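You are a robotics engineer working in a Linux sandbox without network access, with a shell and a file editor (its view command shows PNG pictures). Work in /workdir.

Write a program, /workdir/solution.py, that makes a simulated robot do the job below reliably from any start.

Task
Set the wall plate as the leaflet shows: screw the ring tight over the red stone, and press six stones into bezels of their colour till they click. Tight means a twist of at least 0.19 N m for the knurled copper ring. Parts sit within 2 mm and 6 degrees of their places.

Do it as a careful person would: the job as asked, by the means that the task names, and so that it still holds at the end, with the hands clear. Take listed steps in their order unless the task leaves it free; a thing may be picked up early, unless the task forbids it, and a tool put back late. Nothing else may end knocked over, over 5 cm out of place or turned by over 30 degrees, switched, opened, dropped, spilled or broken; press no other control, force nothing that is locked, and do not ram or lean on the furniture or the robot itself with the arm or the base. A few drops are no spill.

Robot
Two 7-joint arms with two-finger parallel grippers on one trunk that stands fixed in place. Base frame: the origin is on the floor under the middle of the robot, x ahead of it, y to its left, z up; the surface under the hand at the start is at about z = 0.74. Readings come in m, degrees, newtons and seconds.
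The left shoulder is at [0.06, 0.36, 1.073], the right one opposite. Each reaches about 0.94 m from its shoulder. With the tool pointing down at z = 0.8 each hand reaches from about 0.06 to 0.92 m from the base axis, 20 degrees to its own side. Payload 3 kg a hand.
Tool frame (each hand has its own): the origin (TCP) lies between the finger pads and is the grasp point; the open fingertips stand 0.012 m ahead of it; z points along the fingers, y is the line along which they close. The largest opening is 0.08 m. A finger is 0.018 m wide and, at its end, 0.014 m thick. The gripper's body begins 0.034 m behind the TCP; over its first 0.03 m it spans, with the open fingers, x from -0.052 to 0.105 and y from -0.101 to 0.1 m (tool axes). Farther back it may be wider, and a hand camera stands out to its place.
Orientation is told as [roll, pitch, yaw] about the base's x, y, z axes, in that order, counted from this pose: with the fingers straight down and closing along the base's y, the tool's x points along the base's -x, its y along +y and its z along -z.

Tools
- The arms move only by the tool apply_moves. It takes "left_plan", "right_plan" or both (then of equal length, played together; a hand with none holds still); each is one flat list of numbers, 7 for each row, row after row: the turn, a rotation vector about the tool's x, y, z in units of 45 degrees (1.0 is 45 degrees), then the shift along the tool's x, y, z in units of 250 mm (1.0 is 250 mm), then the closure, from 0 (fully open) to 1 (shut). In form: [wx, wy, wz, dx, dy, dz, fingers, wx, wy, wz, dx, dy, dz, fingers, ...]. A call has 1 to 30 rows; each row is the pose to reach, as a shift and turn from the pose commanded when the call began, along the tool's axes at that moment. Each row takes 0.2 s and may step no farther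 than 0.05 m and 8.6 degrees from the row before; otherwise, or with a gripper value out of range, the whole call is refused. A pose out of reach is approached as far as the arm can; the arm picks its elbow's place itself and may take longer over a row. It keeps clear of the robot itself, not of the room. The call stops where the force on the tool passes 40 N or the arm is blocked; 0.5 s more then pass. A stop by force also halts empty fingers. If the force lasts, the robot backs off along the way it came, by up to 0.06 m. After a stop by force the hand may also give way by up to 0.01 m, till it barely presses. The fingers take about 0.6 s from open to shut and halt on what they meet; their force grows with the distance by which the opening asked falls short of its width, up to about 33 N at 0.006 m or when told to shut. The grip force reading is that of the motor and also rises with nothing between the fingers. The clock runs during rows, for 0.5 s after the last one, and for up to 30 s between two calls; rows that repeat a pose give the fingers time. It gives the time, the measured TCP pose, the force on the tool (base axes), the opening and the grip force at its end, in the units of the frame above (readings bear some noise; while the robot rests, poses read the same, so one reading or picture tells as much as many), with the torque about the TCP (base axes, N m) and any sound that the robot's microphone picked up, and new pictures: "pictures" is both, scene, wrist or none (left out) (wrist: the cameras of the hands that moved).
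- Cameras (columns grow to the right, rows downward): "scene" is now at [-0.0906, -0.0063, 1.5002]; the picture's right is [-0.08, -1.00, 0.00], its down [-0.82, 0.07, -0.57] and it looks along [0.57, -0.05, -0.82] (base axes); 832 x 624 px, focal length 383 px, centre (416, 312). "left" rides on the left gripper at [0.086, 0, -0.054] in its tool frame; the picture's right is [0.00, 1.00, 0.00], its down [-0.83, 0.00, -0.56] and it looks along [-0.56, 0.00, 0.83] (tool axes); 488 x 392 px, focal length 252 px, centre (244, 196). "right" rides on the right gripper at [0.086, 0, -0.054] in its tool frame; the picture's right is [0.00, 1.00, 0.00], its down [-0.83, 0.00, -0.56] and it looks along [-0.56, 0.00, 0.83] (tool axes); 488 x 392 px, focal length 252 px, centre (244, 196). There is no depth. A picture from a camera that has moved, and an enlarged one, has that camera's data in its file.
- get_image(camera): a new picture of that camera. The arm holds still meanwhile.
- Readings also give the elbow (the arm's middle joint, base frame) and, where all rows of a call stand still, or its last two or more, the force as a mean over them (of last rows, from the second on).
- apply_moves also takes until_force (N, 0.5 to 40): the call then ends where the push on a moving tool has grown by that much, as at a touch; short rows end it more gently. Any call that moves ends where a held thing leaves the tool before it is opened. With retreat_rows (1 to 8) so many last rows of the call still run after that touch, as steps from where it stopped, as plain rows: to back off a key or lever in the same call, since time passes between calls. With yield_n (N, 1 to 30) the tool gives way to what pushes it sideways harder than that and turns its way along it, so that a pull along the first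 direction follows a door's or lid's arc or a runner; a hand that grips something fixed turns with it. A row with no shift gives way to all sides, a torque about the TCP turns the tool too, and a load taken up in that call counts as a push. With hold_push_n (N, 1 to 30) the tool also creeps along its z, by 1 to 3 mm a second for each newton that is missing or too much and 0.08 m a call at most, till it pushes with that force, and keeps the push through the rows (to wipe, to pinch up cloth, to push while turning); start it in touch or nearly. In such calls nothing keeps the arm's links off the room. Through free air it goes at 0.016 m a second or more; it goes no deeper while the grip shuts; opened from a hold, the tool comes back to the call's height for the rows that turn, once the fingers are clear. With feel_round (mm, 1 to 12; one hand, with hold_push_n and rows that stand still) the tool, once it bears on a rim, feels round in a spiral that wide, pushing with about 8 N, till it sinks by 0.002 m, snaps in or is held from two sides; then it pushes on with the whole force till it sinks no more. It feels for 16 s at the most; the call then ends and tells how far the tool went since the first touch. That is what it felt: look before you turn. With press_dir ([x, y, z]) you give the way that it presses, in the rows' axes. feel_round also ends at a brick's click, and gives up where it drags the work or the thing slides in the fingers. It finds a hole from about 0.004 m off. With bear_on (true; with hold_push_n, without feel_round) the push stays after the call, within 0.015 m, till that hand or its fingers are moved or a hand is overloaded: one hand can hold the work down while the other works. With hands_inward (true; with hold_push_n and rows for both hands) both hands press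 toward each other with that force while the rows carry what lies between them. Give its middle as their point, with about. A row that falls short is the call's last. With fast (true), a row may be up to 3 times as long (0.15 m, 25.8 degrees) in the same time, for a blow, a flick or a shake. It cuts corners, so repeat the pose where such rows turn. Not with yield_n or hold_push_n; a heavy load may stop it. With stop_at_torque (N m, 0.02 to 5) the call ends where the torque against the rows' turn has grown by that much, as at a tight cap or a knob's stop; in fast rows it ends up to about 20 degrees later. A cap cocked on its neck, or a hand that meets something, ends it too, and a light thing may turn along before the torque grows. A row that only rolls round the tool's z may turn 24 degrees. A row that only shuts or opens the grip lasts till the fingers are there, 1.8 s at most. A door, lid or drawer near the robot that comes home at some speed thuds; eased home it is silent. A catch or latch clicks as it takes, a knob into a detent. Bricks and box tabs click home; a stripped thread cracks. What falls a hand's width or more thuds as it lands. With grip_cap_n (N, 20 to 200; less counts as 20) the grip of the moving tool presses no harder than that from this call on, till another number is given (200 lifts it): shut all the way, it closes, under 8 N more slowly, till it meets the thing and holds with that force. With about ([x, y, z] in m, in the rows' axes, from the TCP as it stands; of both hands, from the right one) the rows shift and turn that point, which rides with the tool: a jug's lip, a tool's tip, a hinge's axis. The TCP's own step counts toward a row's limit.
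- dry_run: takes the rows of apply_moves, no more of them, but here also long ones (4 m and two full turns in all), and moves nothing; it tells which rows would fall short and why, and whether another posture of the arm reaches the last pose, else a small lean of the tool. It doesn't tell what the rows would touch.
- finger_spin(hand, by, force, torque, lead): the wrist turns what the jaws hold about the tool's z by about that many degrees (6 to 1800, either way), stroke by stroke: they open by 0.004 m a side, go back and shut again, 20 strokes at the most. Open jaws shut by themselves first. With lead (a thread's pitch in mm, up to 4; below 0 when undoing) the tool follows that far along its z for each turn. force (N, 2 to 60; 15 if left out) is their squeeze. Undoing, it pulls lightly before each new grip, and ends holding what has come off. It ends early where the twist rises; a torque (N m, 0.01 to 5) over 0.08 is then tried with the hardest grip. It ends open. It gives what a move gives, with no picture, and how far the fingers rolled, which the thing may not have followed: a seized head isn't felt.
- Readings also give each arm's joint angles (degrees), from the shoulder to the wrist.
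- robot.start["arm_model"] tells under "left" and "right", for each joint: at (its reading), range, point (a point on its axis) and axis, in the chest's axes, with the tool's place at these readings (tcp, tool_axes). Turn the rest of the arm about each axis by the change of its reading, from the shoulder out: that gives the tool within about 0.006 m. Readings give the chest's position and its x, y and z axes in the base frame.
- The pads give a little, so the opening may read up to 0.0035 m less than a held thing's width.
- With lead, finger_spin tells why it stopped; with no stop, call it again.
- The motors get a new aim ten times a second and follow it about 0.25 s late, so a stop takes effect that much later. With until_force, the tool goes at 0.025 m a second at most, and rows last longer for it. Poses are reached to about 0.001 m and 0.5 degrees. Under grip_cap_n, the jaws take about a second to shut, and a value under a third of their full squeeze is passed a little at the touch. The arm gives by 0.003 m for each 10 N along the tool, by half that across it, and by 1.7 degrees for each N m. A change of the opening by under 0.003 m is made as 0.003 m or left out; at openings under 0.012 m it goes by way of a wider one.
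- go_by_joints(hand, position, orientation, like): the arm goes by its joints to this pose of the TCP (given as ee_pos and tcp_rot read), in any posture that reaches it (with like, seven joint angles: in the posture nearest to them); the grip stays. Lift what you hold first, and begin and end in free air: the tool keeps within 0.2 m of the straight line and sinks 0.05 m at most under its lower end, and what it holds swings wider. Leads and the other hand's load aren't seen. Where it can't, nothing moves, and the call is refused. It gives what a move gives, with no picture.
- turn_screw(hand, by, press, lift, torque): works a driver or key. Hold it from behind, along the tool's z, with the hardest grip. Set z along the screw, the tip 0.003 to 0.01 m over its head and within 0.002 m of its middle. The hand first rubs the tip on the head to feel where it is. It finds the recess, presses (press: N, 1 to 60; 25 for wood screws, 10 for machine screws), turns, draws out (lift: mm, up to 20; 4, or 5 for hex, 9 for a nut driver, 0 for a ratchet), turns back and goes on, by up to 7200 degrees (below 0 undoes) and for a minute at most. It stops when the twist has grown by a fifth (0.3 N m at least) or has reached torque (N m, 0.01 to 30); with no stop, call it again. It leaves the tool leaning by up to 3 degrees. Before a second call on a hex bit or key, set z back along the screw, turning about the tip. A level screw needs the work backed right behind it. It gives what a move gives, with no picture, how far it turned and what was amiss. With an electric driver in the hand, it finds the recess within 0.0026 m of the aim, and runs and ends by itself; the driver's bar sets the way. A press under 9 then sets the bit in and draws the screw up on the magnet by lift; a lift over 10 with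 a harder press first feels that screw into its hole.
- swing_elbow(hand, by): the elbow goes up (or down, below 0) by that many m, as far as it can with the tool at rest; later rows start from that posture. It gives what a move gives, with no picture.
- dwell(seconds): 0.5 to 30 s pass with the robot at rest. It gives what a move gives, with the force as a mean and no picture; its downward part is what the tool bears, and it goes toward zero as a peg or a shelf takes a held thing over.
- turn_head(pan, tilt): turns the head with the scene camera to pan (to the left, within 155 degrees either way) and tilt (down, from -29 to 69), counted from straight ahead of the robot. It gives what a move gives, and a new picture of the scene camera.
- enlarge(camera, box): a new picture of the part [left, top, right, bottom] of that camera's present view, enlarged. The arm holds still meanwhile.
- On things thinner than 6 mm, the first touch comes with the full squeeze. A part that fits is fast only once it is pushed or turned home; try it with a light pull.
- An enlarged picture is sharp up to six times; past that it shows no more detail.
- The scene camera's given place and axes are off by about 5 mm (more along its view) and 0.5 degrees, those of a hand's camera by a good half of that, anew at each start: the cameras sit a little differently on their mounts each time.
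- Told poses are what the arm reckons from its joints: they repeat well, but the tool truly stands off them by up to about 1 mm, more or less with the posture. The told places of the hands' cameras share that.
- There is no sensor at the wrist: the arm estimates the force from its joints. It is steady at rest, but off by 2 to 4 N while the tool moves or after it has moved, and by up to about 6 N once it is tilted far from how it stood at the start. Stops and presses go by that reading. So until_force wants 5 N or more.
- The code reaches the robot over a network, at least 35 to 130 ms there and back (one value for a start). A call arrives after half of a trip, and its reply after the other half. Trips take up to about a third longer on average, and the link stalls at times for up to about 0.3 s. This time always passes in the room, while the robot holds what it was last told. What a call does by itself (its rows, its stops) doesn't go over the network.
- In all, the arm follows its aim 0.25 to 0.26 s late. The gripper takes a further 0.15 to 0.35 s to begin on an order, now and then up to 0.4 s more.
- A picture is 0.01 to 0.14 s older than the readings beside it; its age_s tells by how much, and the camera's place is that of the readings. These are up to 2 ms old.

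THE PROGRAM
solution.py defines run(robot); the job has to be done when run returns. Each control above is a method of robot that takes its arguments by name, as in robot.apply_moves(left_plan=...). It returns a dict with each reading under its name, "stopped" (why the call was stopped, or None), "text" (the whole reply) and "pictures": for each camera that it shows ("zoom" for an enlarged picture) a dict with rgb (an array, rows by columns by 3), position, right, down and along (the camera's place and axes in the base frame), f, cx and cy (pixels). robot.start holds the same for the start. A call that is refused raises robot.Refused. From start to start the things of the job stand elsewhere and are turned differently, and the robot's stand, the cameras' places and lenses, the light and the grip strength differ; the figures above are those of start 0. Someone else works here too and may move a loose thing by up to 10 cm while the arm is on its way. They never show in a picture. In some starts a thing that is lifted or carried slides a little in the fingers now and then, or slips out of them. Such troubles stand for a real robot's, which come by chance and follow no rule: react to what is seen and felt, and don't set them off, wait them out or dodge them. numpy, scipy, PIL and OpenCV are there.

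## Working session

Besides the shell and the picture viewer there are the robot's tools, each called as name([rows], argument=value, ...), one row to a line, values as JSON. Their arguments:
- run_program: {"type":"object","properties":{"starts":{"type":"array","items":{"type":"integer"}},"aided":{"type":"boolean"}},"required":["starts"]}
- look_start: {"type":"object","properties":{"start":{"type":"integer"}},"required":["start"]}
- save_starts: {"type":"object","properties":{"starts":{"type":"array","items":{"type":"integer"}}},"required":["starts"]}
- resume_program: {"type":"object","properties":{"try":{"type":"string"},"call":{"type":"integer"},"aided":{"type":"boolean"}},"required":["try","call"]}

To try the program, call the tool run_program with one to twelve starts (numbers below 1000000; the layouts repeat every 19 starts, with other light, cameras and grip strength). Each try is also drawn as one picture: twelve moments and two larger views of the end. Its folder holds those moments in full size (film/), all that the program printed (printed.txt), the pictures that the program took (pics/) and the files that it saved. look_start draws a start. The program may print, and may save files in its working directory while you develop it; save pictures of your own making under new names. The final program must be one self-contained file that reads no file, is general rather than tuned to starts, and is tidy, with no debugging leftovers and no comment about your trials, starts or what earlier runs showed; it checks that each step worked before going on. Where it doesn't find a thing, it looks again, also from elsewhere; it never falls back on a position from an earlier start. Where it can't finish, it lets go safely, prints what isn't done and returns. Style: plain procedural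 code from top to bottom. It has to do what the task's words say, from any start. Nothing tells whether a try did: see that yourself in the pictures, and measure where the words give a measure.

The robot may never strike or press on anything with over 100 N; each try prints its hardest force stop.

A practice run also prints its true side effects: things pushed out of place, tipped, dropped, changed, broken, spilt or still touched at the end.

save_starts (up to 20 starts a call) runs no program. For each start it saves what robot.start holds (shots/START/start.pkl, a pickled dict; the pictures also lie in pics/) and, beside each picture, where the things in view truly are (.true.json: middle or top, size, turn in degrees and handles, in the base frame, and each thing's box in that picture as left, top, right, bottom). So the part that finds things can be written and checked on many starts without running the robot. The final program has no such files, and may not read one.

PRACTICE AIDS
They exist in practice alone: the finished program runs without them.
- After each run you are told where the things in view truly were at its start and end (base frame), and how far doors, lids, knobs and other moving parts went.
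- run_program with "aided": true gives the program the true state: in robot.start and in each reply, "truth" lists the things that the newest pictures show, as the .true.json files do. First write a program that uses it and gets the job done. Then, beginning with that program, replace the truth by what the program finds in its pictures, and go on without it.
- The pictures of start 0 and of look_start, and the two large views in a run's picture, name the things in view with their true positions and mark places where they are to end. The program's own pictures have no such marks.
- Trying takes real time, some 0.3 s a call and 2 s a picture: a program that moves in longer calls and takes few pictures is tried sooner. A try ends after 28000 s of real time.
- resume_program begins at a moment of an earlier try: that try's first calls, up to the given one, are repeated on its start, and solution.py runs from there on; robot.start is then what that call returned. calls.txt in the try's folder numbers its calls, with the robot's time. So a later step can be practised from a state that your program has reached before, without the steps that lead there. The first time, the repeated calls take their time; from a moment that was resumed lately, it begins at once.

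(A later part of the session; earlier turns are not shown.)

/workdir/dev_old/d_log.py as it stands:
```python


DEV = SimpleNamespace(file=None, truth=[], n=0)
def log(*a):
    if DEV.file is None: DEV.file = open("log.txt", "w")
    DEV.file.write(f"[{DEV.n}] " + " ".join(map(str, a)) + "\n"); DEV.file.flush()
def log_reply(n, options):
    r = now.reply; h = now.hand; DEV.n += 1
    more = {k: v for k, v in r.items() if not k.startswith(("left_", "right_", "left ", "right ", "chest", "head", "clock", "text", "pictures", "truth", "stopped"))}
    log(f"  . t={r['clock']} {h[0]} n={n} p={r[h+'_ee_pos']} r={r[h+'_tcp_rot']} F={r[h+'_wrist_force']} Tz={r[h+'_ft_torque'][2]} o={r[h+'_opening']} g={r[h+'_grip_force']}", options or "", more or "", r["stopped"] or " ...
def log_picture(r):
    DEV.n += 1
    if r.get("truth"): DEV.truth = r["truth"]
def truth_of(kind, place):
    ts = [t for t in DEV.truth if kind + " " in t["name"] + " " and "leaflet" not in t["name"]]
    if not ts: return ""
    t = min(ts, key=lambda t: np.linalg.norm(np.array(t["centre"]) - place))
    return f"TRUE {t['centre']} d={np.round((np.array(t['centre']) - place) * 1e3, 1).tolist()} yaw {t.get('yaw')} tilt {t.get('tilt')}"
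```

```bash
cd /workdir && cat dev/build.sh && cat dev/a_base.py
```

```text
#!/bin/bash
cd /workdir
if [ "$1" = final ]; then cat dev/a_base.py dev/b_see.py dev/c_do.py | grep -v '#DEV' > solution.py
else cat dev/a_base.py dev/b_see.py dev/c_do.py dev/d_log.py > solution.py; fi
python3 -m py_compile solution.py
"""Set the wall plate: red stone, copper ring screwed tight, then the teal, blue and green stones."""
from types import SimpleNamespace

import cv2
import numpy as np
from scipy.ndimage import gaussian_filter1d, map_coordinates
from scipy.optimize import least_squares
from scipy.spatial.transform import Rotation

# The robot (m, degrees).
NOMINAL_TABLE = 0.74
TIP = 0.0122
FULL_OPENING = 0.08
SIDE = {"left": 1, "right": -1}
SHOULDER = {"left": np.array([0.06, 0.36]), "right": np.array([0.06, -0.36])}
FINGERS_DOWN = np.diag([-1.0, 1.0, -1.0])
CAMERA_PLACE = np.array([0.0862, 0.0, -0.0546])
CAMERA_AXES = np.array([[0.0, -0.8268, -0.5625], [1.0, 0.0, 0.0], [0.0, -0.5625, 0.8268]])
UP = np.array([0.0, 0.0, 1.0])
STILL = np.zeros(3)

# The plate; heights count from the table.
PLATE_RADIUS = 0.080
PLATE_FLOOR = 0.0072
BEZEL_CIRCLE = 0.052
BEZEL_BORE = 0.0104
BEZEL_RIM = 0.0121
DISC_RADIUS = 0.007
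SOCKET_RIM = 0.0162
RING_START = 0.0109
THREAD_LENGTH = 1080
TIGHT = 0.19
RING_OPENING = 0.049
BEZEL_COLOURS = ["teal", "blue", "green"] * 2

# The parts: outline as (radius, height) pairs, width at the grip, height of the fingertips on the part.
DOME = np.radians(np.arange(0, 91, 15))
STONE = dict(outline=[(0.010, 0.0)] + [(0.010 * np.cos(a), 0.012 + 0.007 * np.sin(a)) for a in DOME],
             width=0.020, hold=0.0063)
PARTS = {
    "red": dict(outline=[(0.014, 0.0), (0.014, 0.009)]
                + [(0.0116 * np.cos(a), 0.0165 + 0.008 * np.sin(a)) for a in DOME], width=0.0232, hold=0.0105),
    "ring": dict(outline=[(0.021, 0.0), (0.021, 0.011), (0.0195, 0.012)], width=0.042, hold=0.0062),
    "teal": STONE, "blue": STONE, "green": STONE,
}

# Colours after white balance: hue range (degrees) and least saturation.
TABLE_COLOUR = np.array([0.86, 1.0, 1.2])
HUES = {"red": (-25, 8, 0.42), "ring": (8, 27, 0.40), "green": (90, 158, 0.30), "teal": (158, 199, 0.33),
        "blue": (219, 260, 0.42)}

# Heights of the TCP over the table.
LOOK_HEIGHT = 0.10
CARRY_HEIGHT = 0.06
SEARCH_HEIGHT = 0.20

now = SimpleNamespace()


class Stuck(Exception):
    """The job cannot go on."""


    """A step did not work and is to be tried anew."""


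# ---------------------------------------------------------------- moving

def heading(degrees):
    return np.array([np.cos(np.radians(degrees)), np.sin(np.radians(degrees)), 0.0])


def down(yaw=0.0, pitch=0.0):
    return Rotation.from_euler("ZY", [yaw, pitch], degrees=True).as_matrix() @ FINGERS_DOWN


def above(place, height):
    return np.array([place[0], place[1], now.table + height])


def apart(first, second):
    return np.hypot(first[0] - second[0], first[1] - second[1])


def reading(name):
    return np.array(now.reply[f"{now.hand}_{name}"])


def arm():
    return now.arms[now.hand]


def play(rows, **options):
    """Plays rows of (turn in degrees, shift in m), given in the axes of the commanded pose."""
    closure = 1 - arm().opening / FULL_OPENING
    plan = [float(v) for turn, shift in rows for v in (*np.divide(turn, 45), *np.divide(shift, 0.25), closure)]
    now.reply = now.robot.apply_moves(**{f"{now.hand}_plan": plan}, **options)
    now.sounds += str(now.reply.get("heard", ""))
    log_reply(len(rows), options)  #DEV
    return now.reply["stopped"]


def go(place, yaw=None, pitch=0.0, step=0.045, **options):
    """Moves the TCP in a straight line; returns why it stopped short, or None."""
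    start, way = arm().place, place - arm().place
    angles = Rotation.from_matrix(arm().axes @ FINGERS_DOWN).as_euler("ZYX", degrees=True)[:2]
    turn = np.zeros(2) if yaw is None else [yaw, pitch] - angles
    count = int(max(1, np.ceil(np.linalg.norm(way) / step), np.ceil(np.linalg.norm(turn) / 7.8)))
    poses = [(start + way * k / count, down(*(angles + turn * k / count))) for k in [*range(1, count + 1), count]]
    for first in range(0, len(poses), 22):
        batch = poses[first:first + 22]
        rows = [(Rotation.from_matrix(arm().axes.T @ a).as_rotvec(degrees=True), arm().axes.T @ (p - arm().place))
                for p, a in batch]
        stopped = play(rows, **options)
        if not stopped and np.linalg.norm(reading("ee_pos") - batch[-1][0]) > 0.005:
            now.beyond.append((now.hand, place))
            stopped = "out of reach"
        if stopped:
            arm().place = reading("ee_pos")
            arm().axes = Rotation.from_euler("xyz", reading("tcp_rot"), degrees=True).as_matrix() @ FINGERS_DOWN
            return stopped
        arm().place, arm().axes = batch[-1]
    return None


def roll(degrees, step, **options):
    """Turns the hand clockwise about its own axis; returns how far it went and why it stopped short."""
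    before = reading("tcp_rot")[2]
    count = int(np.ceil(abs(degrees) / step))
    stopped = play([([0, 0, degrees * k / count], STILL) for k in range(1, count + 1)], **options)
    return before - reading("tcp_rot")[2], stopped


def push(force, **options):
    play([(STILL, STILL)] * 5, hold_push_n=force, **options)


def fingers(opening):
    arm().opening = min(opening, FULL_OPENING)
    play([(STILL, STILL)] * 2)


def draw_back(distance):
    play([(STILL, [0, 0, -distance])] * 2)


def take_bearings():
    """Takes the hand's pose from a picture, as a push or a stop leaves the commanded pose unknown."""
    view = look()
    arm().place, arm().axes = view.tool, view.tool_axes
    return view


def rise(height):
    """Goes straight up to at least that height."""
    if arm().place[2] < now.table + height - 0.001:
        go(above(arm().place, height), step=0.03)


def travel(place, yaw, pitch=0.0, step=0.045):
    """Goes through free air: up first, then across, then down."""
    rise(min(place[2] - now.table, LOOK_HEIGHT))
    stopped = None
    if arm().place[2] > place[2] + 0.03 and apart(arm().place, place) > 0.08:
        stopped = go(above(place, arm().place[2] - now.table), yaw, pitch, step)
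    if stopped or go(place, yaw, pitch, step):
        raise Again("the hand did not get where it was sent")


def park():
    """Takes the working hand up and out to its own side."""
    home = above([0.32, 0.56 * SIDE[now.hand]], 0.31)
    if np.linalg.norm(arm().place - home) > 0.03:
        rise(0.16)
        go(np.array([min(arm().place[0], 0.48), arm().place[1], max(arm().place[2], now.table + 0.24)]), 0)
        go(home, 0)


# ---------------------------------------------------------------- pictures

def make_view(picture, camera):
    """A picture with its colours balanced and its camera's pose corrected."""
    axes = np.array([picture["right"], picture["down"], picture["along"]]).T
    tool_axes = Rotation.from_matrix(axes @ CAMERA_AXES.T).as_matrix()
    rgb = cv2.GaussianBlur(picture["rgb"].astype(np.float32), (0, 0), 0.7) * now.gains[camera]
    view = SimpleNamespace(rgb=rgb.astype(np.float32), picture=picture, camera=camera, told_place=np.array(picture["position"]),
                           told_axes=axes, f=picture["f"], centre=np.array([picture["cx"], picture["cy"]]),
                           size=np.array(rgb.shape[1::-1]), tool_axes=tool_axes,
                           tool=picture["position"] - tool_axes @ CAMERA_PLACE)
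    view.hsv = cv2.cvtColor(view.rgb + 3, cv2.COLOR_RGB2HSV)
    return mounted(view, now.mounts[camera])


def mounted(view, mount):
    view.place = view.told_place + view.told_axes @ mount[:3]
    view.axes = view.told_axes @ Rotation.from_rotvec(mount[3:]).as_matrix()
    return view


def look(camera=None):
    camera = camera or now.hand
    reply = now.robot.get_image(camera=camera)
    log_picture(reply)  #DEV
    view = make_view(reply["pictures"][camera], camera)
    if camera == now.hand and np.linalg.norm(view.tool - arm().place) > 0.0018:
        arm().place, arm().axes = view.tool, view.tool_axes
    return view


def look_closer(view, points):
    """An enlarged picture of the part of the view that holds these points."""
    pixels = project(view, points)
    half = min(max(np.max(np.ptp(pixels, axis=0) / view.size), 1 / 6), 1.0) * view.size / 2
    middle = np.clip((pixels.min(axis=0) + pixels.max(axis=0)) / 2, half, view.size - half)
    box = [int(round(v)) for v in (*(middle - half), *(middle + half))]
    reply = now.robot.enlarge(camera=view.camera, box=box)
    log_picture(reply)  #DEV
    return make_view(reply["pictures"]["zoom"], view.camera)


def project(view, points):
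    local = (np.asarray(points) - view.place) @ view.axes
    return view.centre + view.f * local[..., :2] / np.maximum(local[..., 2:], 1e-3)


def on_level(view, pixels, height):
    """Where the rays through these pixels meet the level at that height over the table."""
    flat = (np.asarray(pixels) - view.centre) / view.f
    rays = np.concatenate([flat, np.ones_like(flat[..., :1])], axis=-1) @ view.axes.T
    return view.place + rays * (now.table + height - view.place[2]) / np.minimum(rays[..., 2:], -1e-3)


def inside(view, pixels, border=1):
    return np.all((pixels > border) & (pixels < view.size - border), axis=-1)


def sample(image, pixels):
    return map_coordinates(image, [pixels[..., 1] - 0.5, pixels[..., 0] - 0.5], order=1, mode="nearest")


def circle(centre, radius, count=36):
    return centre + radius * np.array([heading(a) for a in np.arange(count) * 360 / count])


def balance(view, middle):
    """Finds the camera's colour gains from the bare table round a place; returns the view balanced by them."""
    pixels = project(view, np.concatenate([circle(above(middle, 0), r, 120) for r in np.arange(0.10, 0.18, 0.01)]))
    columns, rows = pixels[inside(view, pixels)].astype(int).T
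    colours = view.rgb[rows, columns] / now.gains[view.camera] + 1
    ratios = colours / colours[:, 1:2]
    bluish = ratios[:, 2] / ratios[:, 0]
    now.gains[view.camera] = TABLE_COLOUR / np.median(ratios[bluish > np.percentile(bluish, 30)], axis=0)
    return make_view(view.picture, view.camera)


def colour_mask(view, kind):
    low, high, least = HUES[kind]
    hue, saturation, value = np.moveaxis(view.hsv, 2, 0)
    mask = ((hue - low) % 360 < high - low) & (saturation > least) & (value > 18)
    if kind == "ring":
        mask |= (view.picture["rgb"][..., 0] > 235) & (hue > low) & (hue < 62) & (saturation > 0.15)
    return mask


def table_mask(view):
    return (abs(view.hsv[..., 0] - 214) < 16) & (abs(view.hsv[..., 1] - 0.29) < 0.13)


def blobs(view, kind):
    """The patches of one colour, each as its middle, its area in square m across the view, and its hull."""
    mask = cv2.morphologyEx(colour_mask(view, kind).astype(np.uint8), cv2.MORPH_OPEN, np.ones((3, 3), np.uint8))
    found = []
    for contour in cv2.findContours(mask, cv2.RETR_EXTERNAL, cv2.CHAIN_APPROX_SIMPLE)[0]:
        hull = cv2.convexHull(contour)
        moments = cv2.moments(hull)
        if moments["m00"] < 12:
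            continue
        middle = np.array([moments["m10"], moments["m01"]]) / moments["m00"] + 0.5
        ray = on_level(view, middle, 0.01) - view.place
        depth = ray @ view.axes[:, 2]
        area = moments["m00"] * (depth / view.f) ** 2 * depth / np.linalg.norm(ray)
        found.append(SimpleNamespace(middle=middle, area=area, hull=hull[:, 0] + 0.5))
    return found


def find_edges(planes, pixels, normals, span, falling=False):
    """The strongest edge along each normal within span pixels: its offset and its strength."""
    offsets = np.arange(-span - 2, span + 2.01, 0.25)
    lines = pixels[:, None] + normals[:, None] * offsets[:, None]
    slopes = np.array([gaussian_filter1d(sample(p, lines), 2.5, axis=1, order=1) * 4 for p in planes])[..., 8:-8]
    strength = -slopes[0] if falling else np.linalg.norm(slopes, axis=0)
    best = strength.argmax(axis=1)
    at_end = (best == 0) | (best == strength.shape[1] - 1)
    return offsets[8 + best], np.where(at_end, 0, strength.max(axis=1))
```

```bash
cd /workdir && cat dev/b_see.py
```

```text
# ---------------------------------------------------------------- seeing the plate

def bezel_place(plate, index):
    return above(plate, PLATE_FLOOR) + BEZEL_CIRCLE * heading(plate[2] + 60 * index)


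def fit_plate(places, guess, weights=None):
    """The plate's x, y and turn that best match bezel places given by their index."""
    weights = weights or {}

    def misses(plate):
        off = [(bezel_place(plate, k) - p)[:2] * weights.get(k, 1) for k, p in places.items()]
        return np.append(np.ravel(off), (plate[2] - guess[2]) * 1e-4)

    return least_squares(misses, guess, x_scale=[1e-3, 1e-3, 1]).x


def spot_plate(view, tolerance=0.005):
    """Looks for the six coloured spots anywhere in the view; returns the plate's rough pose or None."""
    spots = {}
    for colour in BEZEL_COLOURS[:3]:
        middles = np.array([b.middle for b in blobs(view, colour) if 2.5e-5 < b.area < 7e-4]).reshape(-1, 2)
        for k in range(6):
            if BEZEL_COLOURS[k] == colour:
                spots[k] = on_level(view, middles, PLATE_FLOOR + (0.010 if k in now.filled else 0))
    best, best_score = None, 3.0
    for k in range(6):
        for other in ((k + 2) % 6, (k + 3) % 6):
            chord = BEZEL_CIRCLE * (heading(60 * other) - heading(60 * k))
            for first in spots[k]:
                for second in spots[other]:
                    way = second - first
                    if abs(np.linalg.norm(way[:2]) - np.linalg.norm(chord)) > 1.5 * tolerance:
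                        continue
                    turn = np.degrees(np.arctan2(way[1], way[0]) - np.arctan2(chord[1], chord[0]))
                    plate = np.append((first - BEZEL_CIRCLE * heading(turn + 60 * k))[:2], turn)
                    if now.plate is not None:
                        plate[2] = now.plate[2] + (turn - now.plate[2] + 180) % 360 - 180
                    score, matches = match_plate(view, plate, spots, tolerance)
                    if score > best_score:
                        best, best_score = fit_plate(matches, plate), score
    return best


def match_plate(view, plate, spots, tolerance):
    score, matches = 0.0, {}
    for k, places in spots.items():
        distances = np.linalg.norm((places - bezel_place(plate, k))[:, :2], axis=1)
        if len(places) and distances.min() < 1.5 * tolerance:
            matches[k] = places[distances.argmin()]
            score += 1 - 0.3 * (distances.min() / (1.5 * tolerance)) ** 2
    rim = project(view, circle(above(plate, PLATE_FLOOR), 0.88 * PLATE_RADIUS))
    columns, rows = rim[inside(view, rim)].astype(int).T
    red, _, blue = view.rgb[rows, columns].T
    if len(rows) < 12 or np.mean(red > 1.15 * blue) < 0.4:
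        return 0.0, matches
    return score - (0 if now.plate is None else abs(plate[2] - now.plate[2]) / 1800), matches


def measure_disc(view, guess):
    """The middle of the coloured disc on a bezel's floor, from the part of its edge in sight, or None."""
    contrast = view.rgb[..., 1:].max(axis=2) - view.rgb[..., 0]
    middle = guess.copy()
    for reach in (0.003, 0.0015, 0.001):
        rim = circle(middle, DISC_RADIUS)
        pixels = project(view, rim)
        along = np.roll(pixels, -1, axis=0) - np.roll(pixels, 1, axis=0)
        normals = along[:, ::-1] * [1, -1] / np.linalg.norm(along, axis=1, keepdims=True)
        normals *= np.sign(np.sum(normals * (pixels - pixels.mean(axis=0))))
        at_mouth = on_level(view, pixels, BEZEL_RIM) - middle
        seen = (inside(view, pixels, 4) & (np.linalg.norm(at_mouth[:, :2], axis=1) < BEZEL_BORE - 0.0003)
                & (pixels[:, 1] - view.centre[1] < 0.17 * view.f))
        if seen.sum() < 18:
            return None
        scale = view.f / np.linalg.norm(middle - view.place)
        offsets, strength = find_edges([contrast], pixels[seen], normals[seen], max(reach * scale, 2), falling=True)
        edge = on_level(view, pixels[seen] + normals[seen] * offsets[:, None], PLATE_FLOOR)[strength > 2.5, :2]
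        if len(edge) < 15:
            return None
        fit = least_squares(lambda v: np.append(np.linalg.norm(edge - v[:2], axis=1) - v[2], 2 * (v[2] - DISC_RADIUS)),
                            [*middle[:2], DISC_RADIUS], loss="cauchy", f_scale=3e-4, x_scale=1e-3)
        middle[:2] = fit.x[:2]
    return middle if np.sum(abs(fit.fun) < 5e-4) > 0.7 * seen.sum() else None


def measure_discs(view, plate):
    found = {k: measure_disc(view, bezel_place(plate, k)) for k in range(6) if k not in now.filled}
    return {k: place for k, place in found.items() if place is not None and shows_colour(view, place, BEZEL_COLOURS[k])}


def shows_colour(view, place, colour):
    columns, rows = project(view, circle(place, 0.003, 12)).astype(int).T
    low, high, _ = HUES[colour]
    return low - 12 < np.median(view.hsv[rows, columns, 0]) < high + 8


def measure_plate(view, target=None):
    """Updates the plate's pose from a hand's picture; tells whether it was measured exactly."""
    for searching in (False, True):
        if searching:
            rough = spot_plate(view)
            if rough is None:
                return False
            now.plate = rough
        discs = measure_discs(view, now.plate)
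        if (len(discs) < 2 and target is None) or (target is not None and target not in discs):
            continue
        plate = fit_plate(discs, now.plate, {target: 2})
        miss = max(np.linalg.norm(bezel_place(plate, k) - p) for k, p in discs.items())
        log("plate", np.round(plate, 4).tolist(), "moved", np.round((plate - now.plate) * [1e3, 1e3, 1], 2), list(discs), round(miss * 1e3, 2))  #DEV
        if miss < 0.001:
            now.plate = plate
            return True
    return False


def overview():
    """An enlarged picture of the work area from the head, with both hands out of the way."""
    middle = [0.47, -0.04] if now.plate is None else [now.plate[0] - 0.04, now.plate[1]]
    view = look("scene")
    if now.plate is None:
        balance(view, middle)
    corners = [above(np.add(middle, [x, y]), 0) for x in (-0.26, 0.24) for y in (-0.35, 0.35)]
    return look_closer(view, corners)


def survey():
    """Finds the plate, the loose parts and the large things with the head's camera, turning the head where needed."""
    park()
    for pan, tilt in ((0, 54), (-20, 50), (20, 50), (0, 40)):
        now.robot.turn_head(pan=pan, tilt=tilt)
        view = overview()
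        plate = spot_plate(view)
        if plate is not None:
            now.plate = plate
            now.places = {kind: [blob.place for blob in loose_blobs(view, kind)] for kind in PARTS}
            now.overview, now.clutter = view, clutter(view)
            log("survey", np.round(plate, 4).tolist(), {k: np.round(v, 3).tolist() for k, v in now.places.items()})  #DEV
            return
    raise Stuck("the plate is not to be seen")


def clutter(view):
    """Marks in a view whatever is neither the table, the plate nor a small part."""
    busy = (~table_mask(view)).astype(np.uint8)
    cv2.fillConvexPoly(busy, project(view, circle(above(now.plate, 0.004), PLATE_RADIUS + 0.01)).astype(np.int32), 0)
    size = int(0.025 * view.f / np.linalg.norm(above(now.plate, 0) - view.place))
    return cv2.morphologyEx(busy, cv2.MORPH_OPEN, np.ones((size, size), np.uint8)).astype(np.float32)


def find_plate():
    """Finds the plate roughly, from high over its last place or else with the head's camera."""
    travel(above(now.plate, SEARCH_HEIGHT) - [0.03, 0, 0], 0)
    plate = spot_plate(look() if arm().calibrated else balance(look(), now.plate))
    log("find plate", plate)  #DEV
    if plate is None:
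        survey()
    else:
        now.plate = plate


def calibrate():
    """Finds how the hand's camera sits on its mount, from views of the plate from several sides."""
    find_plate()
    views = []
    for yaw, height, ahead in ((0, 0.13, 0.025), (-65, 0.11, 0.02), (0, 0.08, 0.025), (65, 0.11, 0.02)):
        travel(above(now.plate, height) + ahead * heading(yaw), yaw)
        view = look() if views else balance(look(), now.plate)
        plate = spot_plate(view)
        if plate is None or apart(plate, now.plate) > 0.025:
            raise Again("the plate is not where it was")
        now.plate = plate
        views.append((view, {k: project(view, p) for k, p in measure_discs(view, plate).items()}))
    if not all(pixels for _, pixels in views):
        raise Again("the bezels are not to be seen")

    def misses(v):
        off = [project(mounted(view, v[:6]), bezel_place(v[6:], k)) - pixel
               for view, pixels in views for k, pixel in pixels.items()]
        return np.concatenate([np.ravel(off), v[:3] * 0.2 / 0.004, v[3:6] * 0.2 / 0.006, [(v[8] - now.plate[2]) * 0.05]])

    fit = least_squares(misses, np.append(np.zeros(6), now.plate), loss="soft_l1", f_scale=0.4,
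                        x_scale=[1e-3] * 3 + [5e-3] * 3 + [1e-3, 1e-3, 1])
    log("calibrate", np.round(fit.x[:3] * 1e3, 2), np.round(np.degrees(fit.x[3:6]), 2), np.round(fit.x[6:], 4).tolist(), [len(p) for _, p in views], np.round(np.percentile(abs(fit.fun), [50, 90, 100]), 2))  #DEV
    if np.percentile(abs(fit.fun), 90) > 1.2:
        raise Again("the plate moved while it was measured")
    now.mounts[now.hand], now.plate, arm().calibrated = fit.x[:6], fit.x[6:], True


def seat_of(target):
    """The middle of that bezel's floor, or of the socket's if there is no target."""
    return above(now.plate, PLATE_FLOOR) if target is None else bezel_place(now.plate, target)


def go_over(target, yaw, offset=STILL):
    """Brings a point of the tool over a seat and measures the plate from there."""
    for _ in range(5):
        aim = seat_of(target)
        travel(above(aim - down(yaw) @ offset, CARRY_HEIGHT), yaw, step=0.03)
        check_held()
        if not measure_plate(look(), target):
            find_plate()
        elif apart(seat_of(target), aim) < 0.01:
            return
    raise Again("the plate could not be measured")


def feel_table():
    """Finds the table's height by a touch on the empty socket, and shifts the camera's mount to match."""
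    arm().opening = 0.0
    go_over(None, 0)
    go(above(now.plate, SOCKET_RIM + TIP + 0.008))
    touched = go(above(now.plate, SOCKET_RIM + TIP - 0.008), step=0.0015, until_force=6)
    view = take_bearings()
    rise(CARRY_HEIGHT)
    change = view.tool[2] - TIP - SOCKET_RIM - now.table
    if not touched or not measure_plate(view):
        raise Again("the socket was not felt")
    now.table, now.table_felt = now.table + change, True
    now.mounts[now.hand][:3] += view.told_axes.T @ (change * UP)
    log("table", now.table)  #DEV


# ---------------------------------------------------------------- seeing the parts

def body(kind):
    """Points on a part's surface, with its foot at the origin and its axis along z."""
    return np.concatenate([circle(height * UP, radius, 72) for radius, height in PARTS[kind]["outline"]])


def radius_of(kind):
    return PARTS[kind]["outline"][0][0]


def height_of(kind):
    return PARTS[kind]["outline"][-1][1]


def loose_blobs(view, kind):
    """The patches that may be loose parts of that kind, the likeliest first, each with its place."""
    radius = radius_of(kind)
    table = table_mask(view).astype(np.float32)
    found = []
    for blob in blobs(view, kind):
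        blob.place = on_level(view, blob.middle, 0.45 * height_of(kind))
        off_plate = np.linalg.norm((blob.place - above(now.plate, 0))[:2])
        if not 0.4 < blob.area / (np.pi * radius ** 2) < 1.8 or off_plate > 0.45:
            continue
        if off_plate < PLATE_RADIUS:
            continue
        around = project(view, circle(blob.place, radius + 0.011))
        blob.on_table = sample(table, around).mean()
        if blob.on_table > 0.25:
            found.append(blob)
    return sorted(found, key=lambda b: -b.on_table)


def fit_outline(views, kind, pose, guess, reaches, prior=None):
    """Fits a part's outline to the edges in the views.

    pose(values) gives the part's foot and axes. Returns the values and the share of the outline that lies on edges.
    """
    points = body(kind)
    normals = circle(np.zeros(3), 1.0, 72)[:, :2]
    values = np.array(guess, float)
    for reach in reaches:
        foot, axes = pose(values)
        matches = []
        for view in views:
            pixels = project(view, foot + points @ axes.T)
            outer = (pixels @ normals.T).argmax(axis=0)
            scale = view.f / ((foot - view.place) @ view.axes[:, 2])
            planes = np.moveaxis(np.sqrt(view.rgb + 4) * 20, 2, 0)
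            offsets, strength = find_edges([planes[1] * 0.5, planes[0] - planes[1], planes[2] - planes[1]],
                                           pixels[outer], normals, max(reach * scale, 1.5))
            good = (strength > 1.0) & inside(view, pixels[outer], 2)
            matches.append((view, points[outer[good]], normals[good], scale,
                            np.sum(pixels[outer] * normals, axis=1)[good] + offsets[good]))

        def misses(v):
            foot, axes = pose(v)
            off = [(np.sum(project(view, foot + p @ axes.T) * n, axis=1) - edge) / scale
                   for view, p, n, scale, edge in matches]
            return np.concatenate(off + [1e-5 * (v - guess) if prior is None else prior(v)])

        fit = least_squares(misses, values, loss="cauchy", f_scale=max(reach / 4, 2e-4), x_scale="jac")
        values = fit.x
    return values, np.sum(abs(fit.fun[:-len(values)]) < 4e-4) / (len(normals) * len(views))


def hull_fit(view, kind, blob):
    """The place of an upright part whose outline best matches a colour patch."""
    points = body(kind)
    normals = circle(np.zeros(3), 1.0, 36)[:, :2]
    seen = (blob.hull @ normals.T).max(axis=0)
    scale = view.f / ((blob.place - view.place) @ view.axes[:, 2])

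    def misses(v):
        return ((project(view, above(v, 0) + points) @ normals.T).max(axis=0) - seen) / scale - v[2]

    return least_squares(misses, [*blob.place[:2], 0], loss="soft_l1", f_scale=4e-4, x_scale=1e-3).x[:2]


def measure_upright(view, kind, place):
    """Measures a part that stands on the table near that place; returns its foot and the fit's share."""
    values, share = fit_outline([view], kind, lambda v: (above(v, 0), np.eye(3)), place[:2], (0.0015, 0.0008))
    return above(values, 0), share
```

```bash
cd /workdir && cat dev/c_do.py; cat dev/d_log.py; cat dev/sum.py; cat dev/off.py
```

```text
# ---------------------------------------------------------------- picking up and setting down

def use(hand):
    """Makes that hand the working one, with the other parked and its own camera calibrated."""
    if hand != now.hand:
        park()
        now.hand = hand
    if not arm().calibrated:
        calibrate()
    if not now.table_felt:
        feel_table()


def best_hand(place):
    """The right hand, unless the place is awkward for it or it has fallen short there."""
    def trouble(hand):
        awkward = not 0.258 < apart(place, SHOULDER[hand]) < 0.76
        return awkward + 2 * sum(h == hand and apart(place, p) < 0.05 for h, p in now.beyond)

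    return min(("right", "left"), key=trouble)


def search(kind):
    """Looks for the loose parts of a kind with the head's camera, and then with the hand's from several places."""
    survey()
    for x, y in ((-0.15, 0.0), (-0.15, 0.12), (0.0, 0.08), (0.0, -0.1)):
        if now.places[kind]:
            return
        use("right")
        travel(above([max(now.plate[0] + x, 0.36), now.plate[1] + y], SEARCH_HEIGHT), 0)
        now.places[kind] = [blob.place for blob in loose_blobs(look(), kind)]


def sight(kind):
    """Brings the camera over a loose part of that kind; returns the view and the part's foot."""
    for _ in range(5):
        if not now.places[kind]:
            search(kind)
        if not now.places[kind]:
            break
        use(best_hand(now.places[kind][0]))
        if not now.places[kind]:
            continue
        arm().opening = PARTS[kind]["width"] + 0.02
        travel(above(now.places[kind][0], LOOK_HEIGHT) + [0.02, 0, 0], 0)
        place = now.places[kind].pop(0)
        view = look()
        found = sorted(loose_blobs(view, kind), key=lambda b: apart(b.place, place))
        if not found:
            continue
        blob = found[0]
        now.places[kind] = [blob.place] + [p for p in now.places[kind] if apart(p, blob.place) > 0.02]
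        if apart(blob.place, place) < 0.02:
            rough = hull_fit(view, kind, blob)
            close = look_closer(view, circle(blob.place, radius_of(kind) + 0.012))
            foot, share = measure_upright(close, kind, rough)
            log("sight", kind, np.round(foot, 4), "rough", np.round((rough - foot[:2]) * 1e3, 2), round(share, 2), truth_of(kind, foot))  #DEV
            return view, foot
    raise Again(f"the {kind} part was not found")


def grip_yaw(view, kind, foot):
    """The turn of the hand at which the open fingers and the gripper's body have the most room."""
    busy = (~table_mask(view)).astype(np.uint8)
    own = cv2.convexHull(project(view, foot + body(kind) * 1.15).astype(np.int32))
    busy = cv2.fillConvexPoly(busy, own, 0).astype(np.float32)
    inner = radius_of(kind) + 0.003
    finger_room = np.array([[x, side * y, z] for x in np.linspace(-0.013, 0.013, 7) for side in (-1, 1)
                            for y in np.linspace(inner, inner + 0.026, 9) for z in (0.006, 0.014)])
    body_room = np.array([[x, y, 0.05] for x in (-0.04, 0, 0.04) for y in (-0.11, -0.08, 0.08, 0.11)]
                         + [[x, y, 0.06] for x in (-0.11, -0.08, 0.06) for y in (-0.03, 0.03)])

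    def cost(yaw):
        turn = Rotation.from_euler("z", yaw, degrees=True).as_matrix()
        points = foot + finger_room @ turn.T
        on_plate = np.linalg.norm(points[:, :2] - now.plate[:2], axis=1) < PLATE_RADIUS
        crowded = sample(now.clutter, project(now.overview, foot + body_room @ turn.T))
        return sample(busy, project(view, points)).mean() + on_plate.mean() + 0.4 * crowded.mean() + abs(yaw) / 1200

    return min(range(-90, 91, 10), key=cost)


def holding(kind):
    return abs(reading("opening") - PARTS[kind]["width"] + 0.0015) < 0.003


def check_held():
    if now.held and reading("opening") < 0.012:
        kind, now.held = now.held, None
        now.places[kind].insert(0, reading("ee_pos"))
        raise Again(f"the {kind} part slipped out")


def pick(kind):
    """Picks up a loose part and notes how it sits between the fingers."""
    view, foot = sight(kind)
    yaw = grip_yaw(view, kind, foot)
    arm().opening = 2 * radius_of(kind) + 0.012
    travel(above(foot, 0.048), yaw)
    view = look()
    found = [b for b in loose_blobs(view, kind) if apart(b.place, foot) < 0.01]
    log("hover", yaw, found and np.round((hull_fit(view, kind, found[0]) - foot[:2]) * 1e3, 2))  #DEV
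    if not found or apart(hull_fit(view, kind, found[0]), foot) > 0.002:
        raise Again(f"the {kind} part has moved")
    if go(above(foot, TIP + PARTS[kind]["hold"]), step=0.005, until_force=8):
        raise Again("the fingers met something")
    fingers(0.0)
    if not holding(kind):
        raise Again(f"the {kind} part was missed")
    now.held = kind
    now.places[kind].pop(0)
    now.grip = SimpleNamespace(view=view, origin=foot, yaw=yaw, offset=np.array([0, 0, TIP + PARTS[kind]["hold"]]))
    close = look_at_held()
    now.grip.offset = close.tool_axes.T @ (foot - close.tool) * [1, 0, 1]
    now.grip.seen = measure_held(close)
    rise(CARRY_HEIGHT)
    log("lifted", np.round(now.grip.offset * 1e3, 2), np.round(measure_held(look_at_held()) - now.grip.seen, 4))  #DEV
    check_held()


def look_at_held():
    view, reach = now.grip.view, radius_of(now.held) + 0.008
    corners = np.array([[x, y, z] for x in (-reach, reach) for y in (-reach, reach) for z in (0.004, 0.02)])
    return look_closer(view, view.tool + corners @ view.tool_axes.T)


def measure_held(close):
    """How far the held part seems to lie from where it was gripped, across the tool."""
    def pose(v):
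        return close.tool + close.tool_axes @ (now.grip.offset + [v[0], v[1], 0]), close.tool_axes @ FINGERS_DOWN

    values, share = fit_outline([close], now.held, pose, [0, 0], (0.003, 0.0015, 0.0008))
    log("in hand", np.round(values * 1e3, 2), round(share, 2), truth_of(now.held, pose([0, 0])[0]), "opening", reading("opening"))  #DEV
    return np.append(values, share)


def let_go():
    """Opens the fingers a little and draws the hand straight up; returns the view from there."""
    fingers(reading("opening") + 0.009)
    now.held = None
    draw_back(0.04)
    return take_bearings()


def set_down():
    """Stands the held part on a free spot of the table, near where it came from."""
    kind, origin, yaw = now.held, now.grip.origin, now.grip.yaw
    travel(above(origin, CARRY_HEIGHT), yaw, step=0.03)
    check_held()
    view = look()
    table = table_mask(view).astype(np.float32)
    room = np.concatenate([circle(STILL, r) for r in np.arange(0.004, radius_of(kind) + 0.022, 0.004)])
    spots = [origin + [x, y, 0] for x in np.arange(-0.05, 0.051, 0.01) for y in np.arange(-0.08, 0.081, 0.01)]
    spot = max(spots, key=lambda s: np.mean(sample(table, project(view, s + room)) * inside(view, project(view, s + room)))
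               - apart(s, origin))
    travel(above(spot, CARRY_HEIGHT), yaw, step=0.03)
    go(above(spot, TIP + 0.003), step=0.004, until_force=6)
    let_go()
    now.places[kind].insert(0, spot)


# ---------------------------------------------------------------- setting the parts

def foot_height():
    return reading("ee_pos")[2] - now.grip.offset[2] - now.table


def lower_into(target, yaw, rim, rest):
    """Carries the held part to its seat and lowers it over the rim there, feeling for the way in where it must."""
    offset = now.grip.offset
    go_over(target, yaw, offset)
    aim = above(seat_of(target), rim + 0.004) - down(yaw) @ offset
    if go(aim, yaw, step=0.01, until_force=10):
        raise Again("the part met something")
    check_held()
    close = look_at_held()
    slid = measure_held(close) - now.grip.seen
    if abs(slid[0]) > 0.0008 or slid[2] < -0.3:
        raise Again(f"the {now.held} part slid between the fingers")
    miss = (seat_of(target) - close.tool - close.tool_axes @ offset) * [1, 1, 0]
    if np.linalg.norm(miss) > 0.0004:
        aim = aim + 0.8 * miss
    go(aim - (rim + 0.007 - rest) * UP, step=0.0015, until_force=6)
    log("lowered", np.round(miss * 1e3, 2), "foot", round(foot_height() * 1e3, 1))  #DEV
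    check_held()
    if foot_height() > rest + 0.002:
        push(8)
    if foot_height() > rest + 0.002:
        push(10, feel_round=4)
    log("eased in: foot", round(foot_height() * 1e3, 1))  #DEV
    if foot_height() > rest + 0.002:
        draw_back(0.03)
        take_bearings()
        raise Again(f"the {now.held} part did not go in")


def stands_at(view, kind, foot):
    """Tells whether the top of a part of that kind is seen where it would be with its foot at that place."""
    pixels = project(view, circle(foot + (height_of(kind) - 0.004) * UP, 0.005, 12))
    return sample(colour_mask(view, kind).astype(np.float32), pixels).mean() > 0.4


def set_red():
    pick("red")
    lower_into(None, 0, SOCKET_RIM, PLATE_FLOOR)
    if not stands_at(let_go(), "red", seat_of(None)):
        now.places["red"].insert(0, seat_of(None))
        raise Again("the red stone is not in the socket")


def put_ring():
    pick("ring")
    lower_into(None, 0, SOCKET_RIM + 0.006, RING_START)
    fingers(RING_OPENING)
    now.held = None
    draw_back(0.008)


def grasp_ring(yaw, turned):
    """Turns the open hand back and takes a new grip on the ring, which has gone on by that many degrees."""
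    roll(reading("tcp_rot")[2] - yaw, 23)
    before = now.plate
    if not measure_plate(take_bearings()) or apart(before, now.plate) > 0.003:
        go_over(None, yaw)
    foot = np.interp(turned, [0, THREAD_LENGTH], [RING_START, PLATE_FLOOR])
    if go(above(now.plate, foot + 0.0066 + TIP), yaw, step=0.005, until_force=8):
        raise Again("the fingers met something beside the ring")
    fingers(0.0)
    log("stroke", round(turned), reading("opening"), truth_of("ring", above(now.plate, 0)), truth_of("engraved", above(now.plate, 0)))  #DEV
    if not holding("ring"):
        raise Again("the ring was missed")


def twist():
    return reading("ft_torque")[2]


def tighten(loose):
    """Goes on in small steps while the twist stands over that of the loose ring; tells whether it got tight."""
    twists = []
    for _ in range(9):
        now.turned += roll(2, 2, hold_push_n=10)[0]
        twists.append(twist() - loose)
        log("tighten", round(now.turned), np.round(twists, 2), "loose", loose, reading("ee_pos")[2])  #DEV
        if len(twists) < 3:
            continue
        if np.mean(twists[-3:]) > (TIGHT + 0.06 if now.turned < THREAD_LENGTH + 60 else TIGHT):
            roll(3, 3, hold_push_n=10)
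            return True
        if np.mean(twists[-3:]) < 0.08:
            break
    return False


def screw_stroke(end):
    """Turns the gripped ring on under a push, slowly near its seat; tells whether it got tight."""
    for _ in range(8):
        room = reading("tcp_rot")[2] - end
        if room < 8:
            break
        near = now.turned + room > THREAD_LENGTH - 110
        turned, stopped = roll(min(room, 30) if near else room, 3 if near else 12, hold_push_n=8,
                               stop_at_torque=0.24 if near else 0.4)
        now.turned += turned
        loose = np.median(now.twists or [0.1])
        if (stopped or twist() > loose + 0.2) and tighten(loose):
            return True
        if now.turned < THREAD_LENGTH - 10:
            now.twists.append(twist())
    return False


def screw_ring():
    start = 80 - 20 * SIDE[now.hand]
    for _ in range(12):
        grasp_ring(start, now.turned)
        if screw_stroke(start - 160):
            let_go()
            log("tight", round(now.turned), truth_of("ring", above(now.plate, 0)), truth_of("engraved", above(now.plate, 0)))  #DEV
            return
        fingers(RING_OPENING)
        draw_back(0.007)
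    raise Stuck("the ring did not get tight")


def place_yaw(target):
    """The turn nearest to straight at which the fingers stand clear of the ring."""
    radial = now.plate[2] + 60 * target
    return min((y for y in range(-60, 61, 5) if abs(np.cos(np.radians(y + 90 - radial))) < 0.6), key=abs)


def press(target):
    """Presses a stone home with the shut fingertips; tells whether it clicked or lies at its full depth."""
    home = PLATE_FLOOR + height_of("teal") + TIP
    arm().opening = 0.0
    go(above(seat_of(target), home + 0.014))
    fingers(0.0)
    go(above(seat_of(target), home - 0.003), step=0.003, until_force=6)
    for force in (25, 32):
        if "snap" not in now.sounds:
            push(force)
    depth = reading("ee_pos")[2] - now.table
    log("pressed", now.sounds, round((depth - home) * 1e3, 1))  #DEV
    draw_back(0.04)
    take_bearings()
    return "snap" in now.sounds or depth < home + 0.0003


def set_stone(target):
    kind = BEZEL_COLOURS[target]
    pick(kind)
    now.sounds = ""
    lower_into(target, place_yaw(target), BEZEL_RIM, PLATE_FLOOR + 0.001)
    now.filled.add(target)
    there = stands_at(let_go(), kind, seat_of(target))
    if not there:
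        find_plate()
        travel(above(seat_of(target), CARRY_HEIGHT), 0)
        there = stands_at(look(), kind, seat_of(target))
    if not there or not press(target):
        now.filled.remove(target)
        now.places[kind].insert(0, seat_of(target))
        raise Again(f"the {kind} stone did not click")


# ---------------------------------------------------------------- the job

def clear_hand():
    """Leaves the working hand empty and over everything on the table."""
    check_held()
    if now.held:
        set_down()
    elif reading("ee_pos")[2] < now.table + 0.04:
        let_go()


def persist(step, *arguments):
    for attempt in range(10):
        try:
            if attempt:
                clear_hand()
            return step(*arguments)
        except (Again, now.robot.Refused) as trouble:
            print(f"Trying again: {trouble}.")
            log("AGAIN", trouble)  #DEV
    raise Stuck("it failed again and again")


def begin(robot):
    now.robot, now.reply, now.sounds = robot, robot.start, ""
    now.table, now.table_felt = NOMINAL_TABLE, False
    now.plate, now.places, now.filled, now.held = None, {}, set(), None
    now.turned, now.twists, now.beyond = 0.0, [], []
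    now.gains = {camera: np.ones(3) for camera in ("scene", "left", "right")}
    now.mounts = {camera: np.zeros(6) for camera in ("scene", "left", "right")}
    now.arms = {}
    for hand in SIDE:
        view = make_view(robot.start["pictures"][hand], hand)
        now.arms[hand] = SimpleNamespace(place=view.tool, axes=view.tool_axes, opening=FULL_OPENING, calibrated=False)


def run(robot):
    begin(robot)
    now.hand = "left"
    park()
    now.hand = "right"
    try:
        survey()
        persist(set_red)
        persist(put_ring)
        persist(screw_ring)
        for target in (0, 3, 1, 4, 2, 5):
            persist(set_stone, target)
        print("Done.")
    except Stuck as trouble:
        print(f"Not done: {trouble}.")
        persist(clear_hand)
    park()


DEV = SimpleNamespace(file=None, truth=[], n=0)
def log(*a):
    if DEV.file is None: DEV.file = open("log.txt", "w")
    DEV.file.write(f"[{DEV.n}] " + " ".join(map(str, a)) + "\n"); DEV.file.flush()
def log_reply(n, options):
    r = now.reply; h = now.hand; DEV.n += 1
    if DEV.n > 900: raise SystemExit("call budget")
    more = {k: v for k, v in r.items() if not k.startswith(("left_", "right_", "left ", "right ", "chest", "head", "clock", "text", "pictures", "truth", "stopped", "stops so"))}
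    log(f"  . t={r['clock']} {h[0]} n={n} p={r[h+'_ee_pos']} r={r[h+'_tcp_rot']} F={r[h+'_wrist_force']} Tz={r[h+'_ft_torque'][2]} o={r[h+'_opening']} g={r[h+'_grip_force']} e={[round(v,2) for v in r[h+'_elbow']]}", options or "", more or "", (r["stopped"] or "")[:75])
def log_picture(r):
    DEV.n += 1
    if r.get("truth"): DEV.truth = r["truth"]
def truth_of(kind, place):
    ts = [t for t in DEV.truth if kind + " " in t["name"] + " " and "leaflet" not in t["name"]]
    if not ts: return ""
    t = min(ts, key=lambda t: np.linalg.norm(np.array(t["centre"]) - place))
    return f"TRUE {t['centre']} d={np.round((np.array(t['centre']) - place) * 1e3, 1).tolist()} yaw {t.get('yaw')} tilt {t.get('tilt')}"
import sys,re,glob
for pat in sys.argv[1:]:
  for d in sorted(glob.glob('/workdir/runs/'+pat),key=lambda s:int(s.split('start')[-1])):
    try: L=open(d+'/log.txt').read().splitlines()
    except OSError: continue
    g=max([float(x) for l in L for x in re.findall(r' g=([\d.]+)',l)] or [0])
    print('==',d.split('/')[-1],'grip',g,'left' if any(' l n=' in l for l in L[6:]) else '')
    pressed=[];low=[];prev=None;tl=''
    for l in L:
        if 'AGAIN' in l or 'thud' in l or 'crack' in l or 'passed its' in l or 'blocked' in l: print('  ',l[:60], l[-110:] if len(l)>60 else '')
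        if '] pressed' in l: pressed.append(l.split('pressed')[1].strip())
        if '] lowered' in l: low.append(l.split('foot')[1].strip())
        if '] tighten' in l: tl=l.split('tighten')[1][:70]
        if '] calibrate' in l and float(l.split('[')[-1].split()[1])>0.6: print('  ',l[:150])
        if '] sight' in l: prev=None
        if '] in hand' in l:
            v=[float(x) for x in re.search(r'in hand \[(.*?)\] ([\d.]+)',l).expand(r'\1 \2').split()]
            if prev and (abs(v[0]-prev[0])>0.4 or v[2]<prev[2]-0.3): print('   slide',prev,l[:160])
            prev=v
    print('   low',' '.join(low),'| pressed',','.join(pressed),'| ring',tl)
import sys,json,pickle,glob; sys.path.insert(0,'/workdir')
import numpy as np, cv2, solution as s
from PIL import Image
np.set_printoptions(precision=4,suppress=True,linewidth=170)
s.log=lambda *a: print(*a)
def reset():
    n=s.now; n.table=0.74; n.plate=None; n.filled=set(); n.places={}; n.hand='right'; n.held=None
    n.gains={c:np.ones(3) for c in('scene','left','right')}; n.mounts={c:np.zeros(6) for c in n.gains}
def load(f):
    c={k:(np.array(v) if isinstance(v,list) else v) for k,v in json.load(open(f[:-4]+'.json')).items()}; c['rgb']=np.array(Image.open(f).convert('RGB')); return c
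reset()
```

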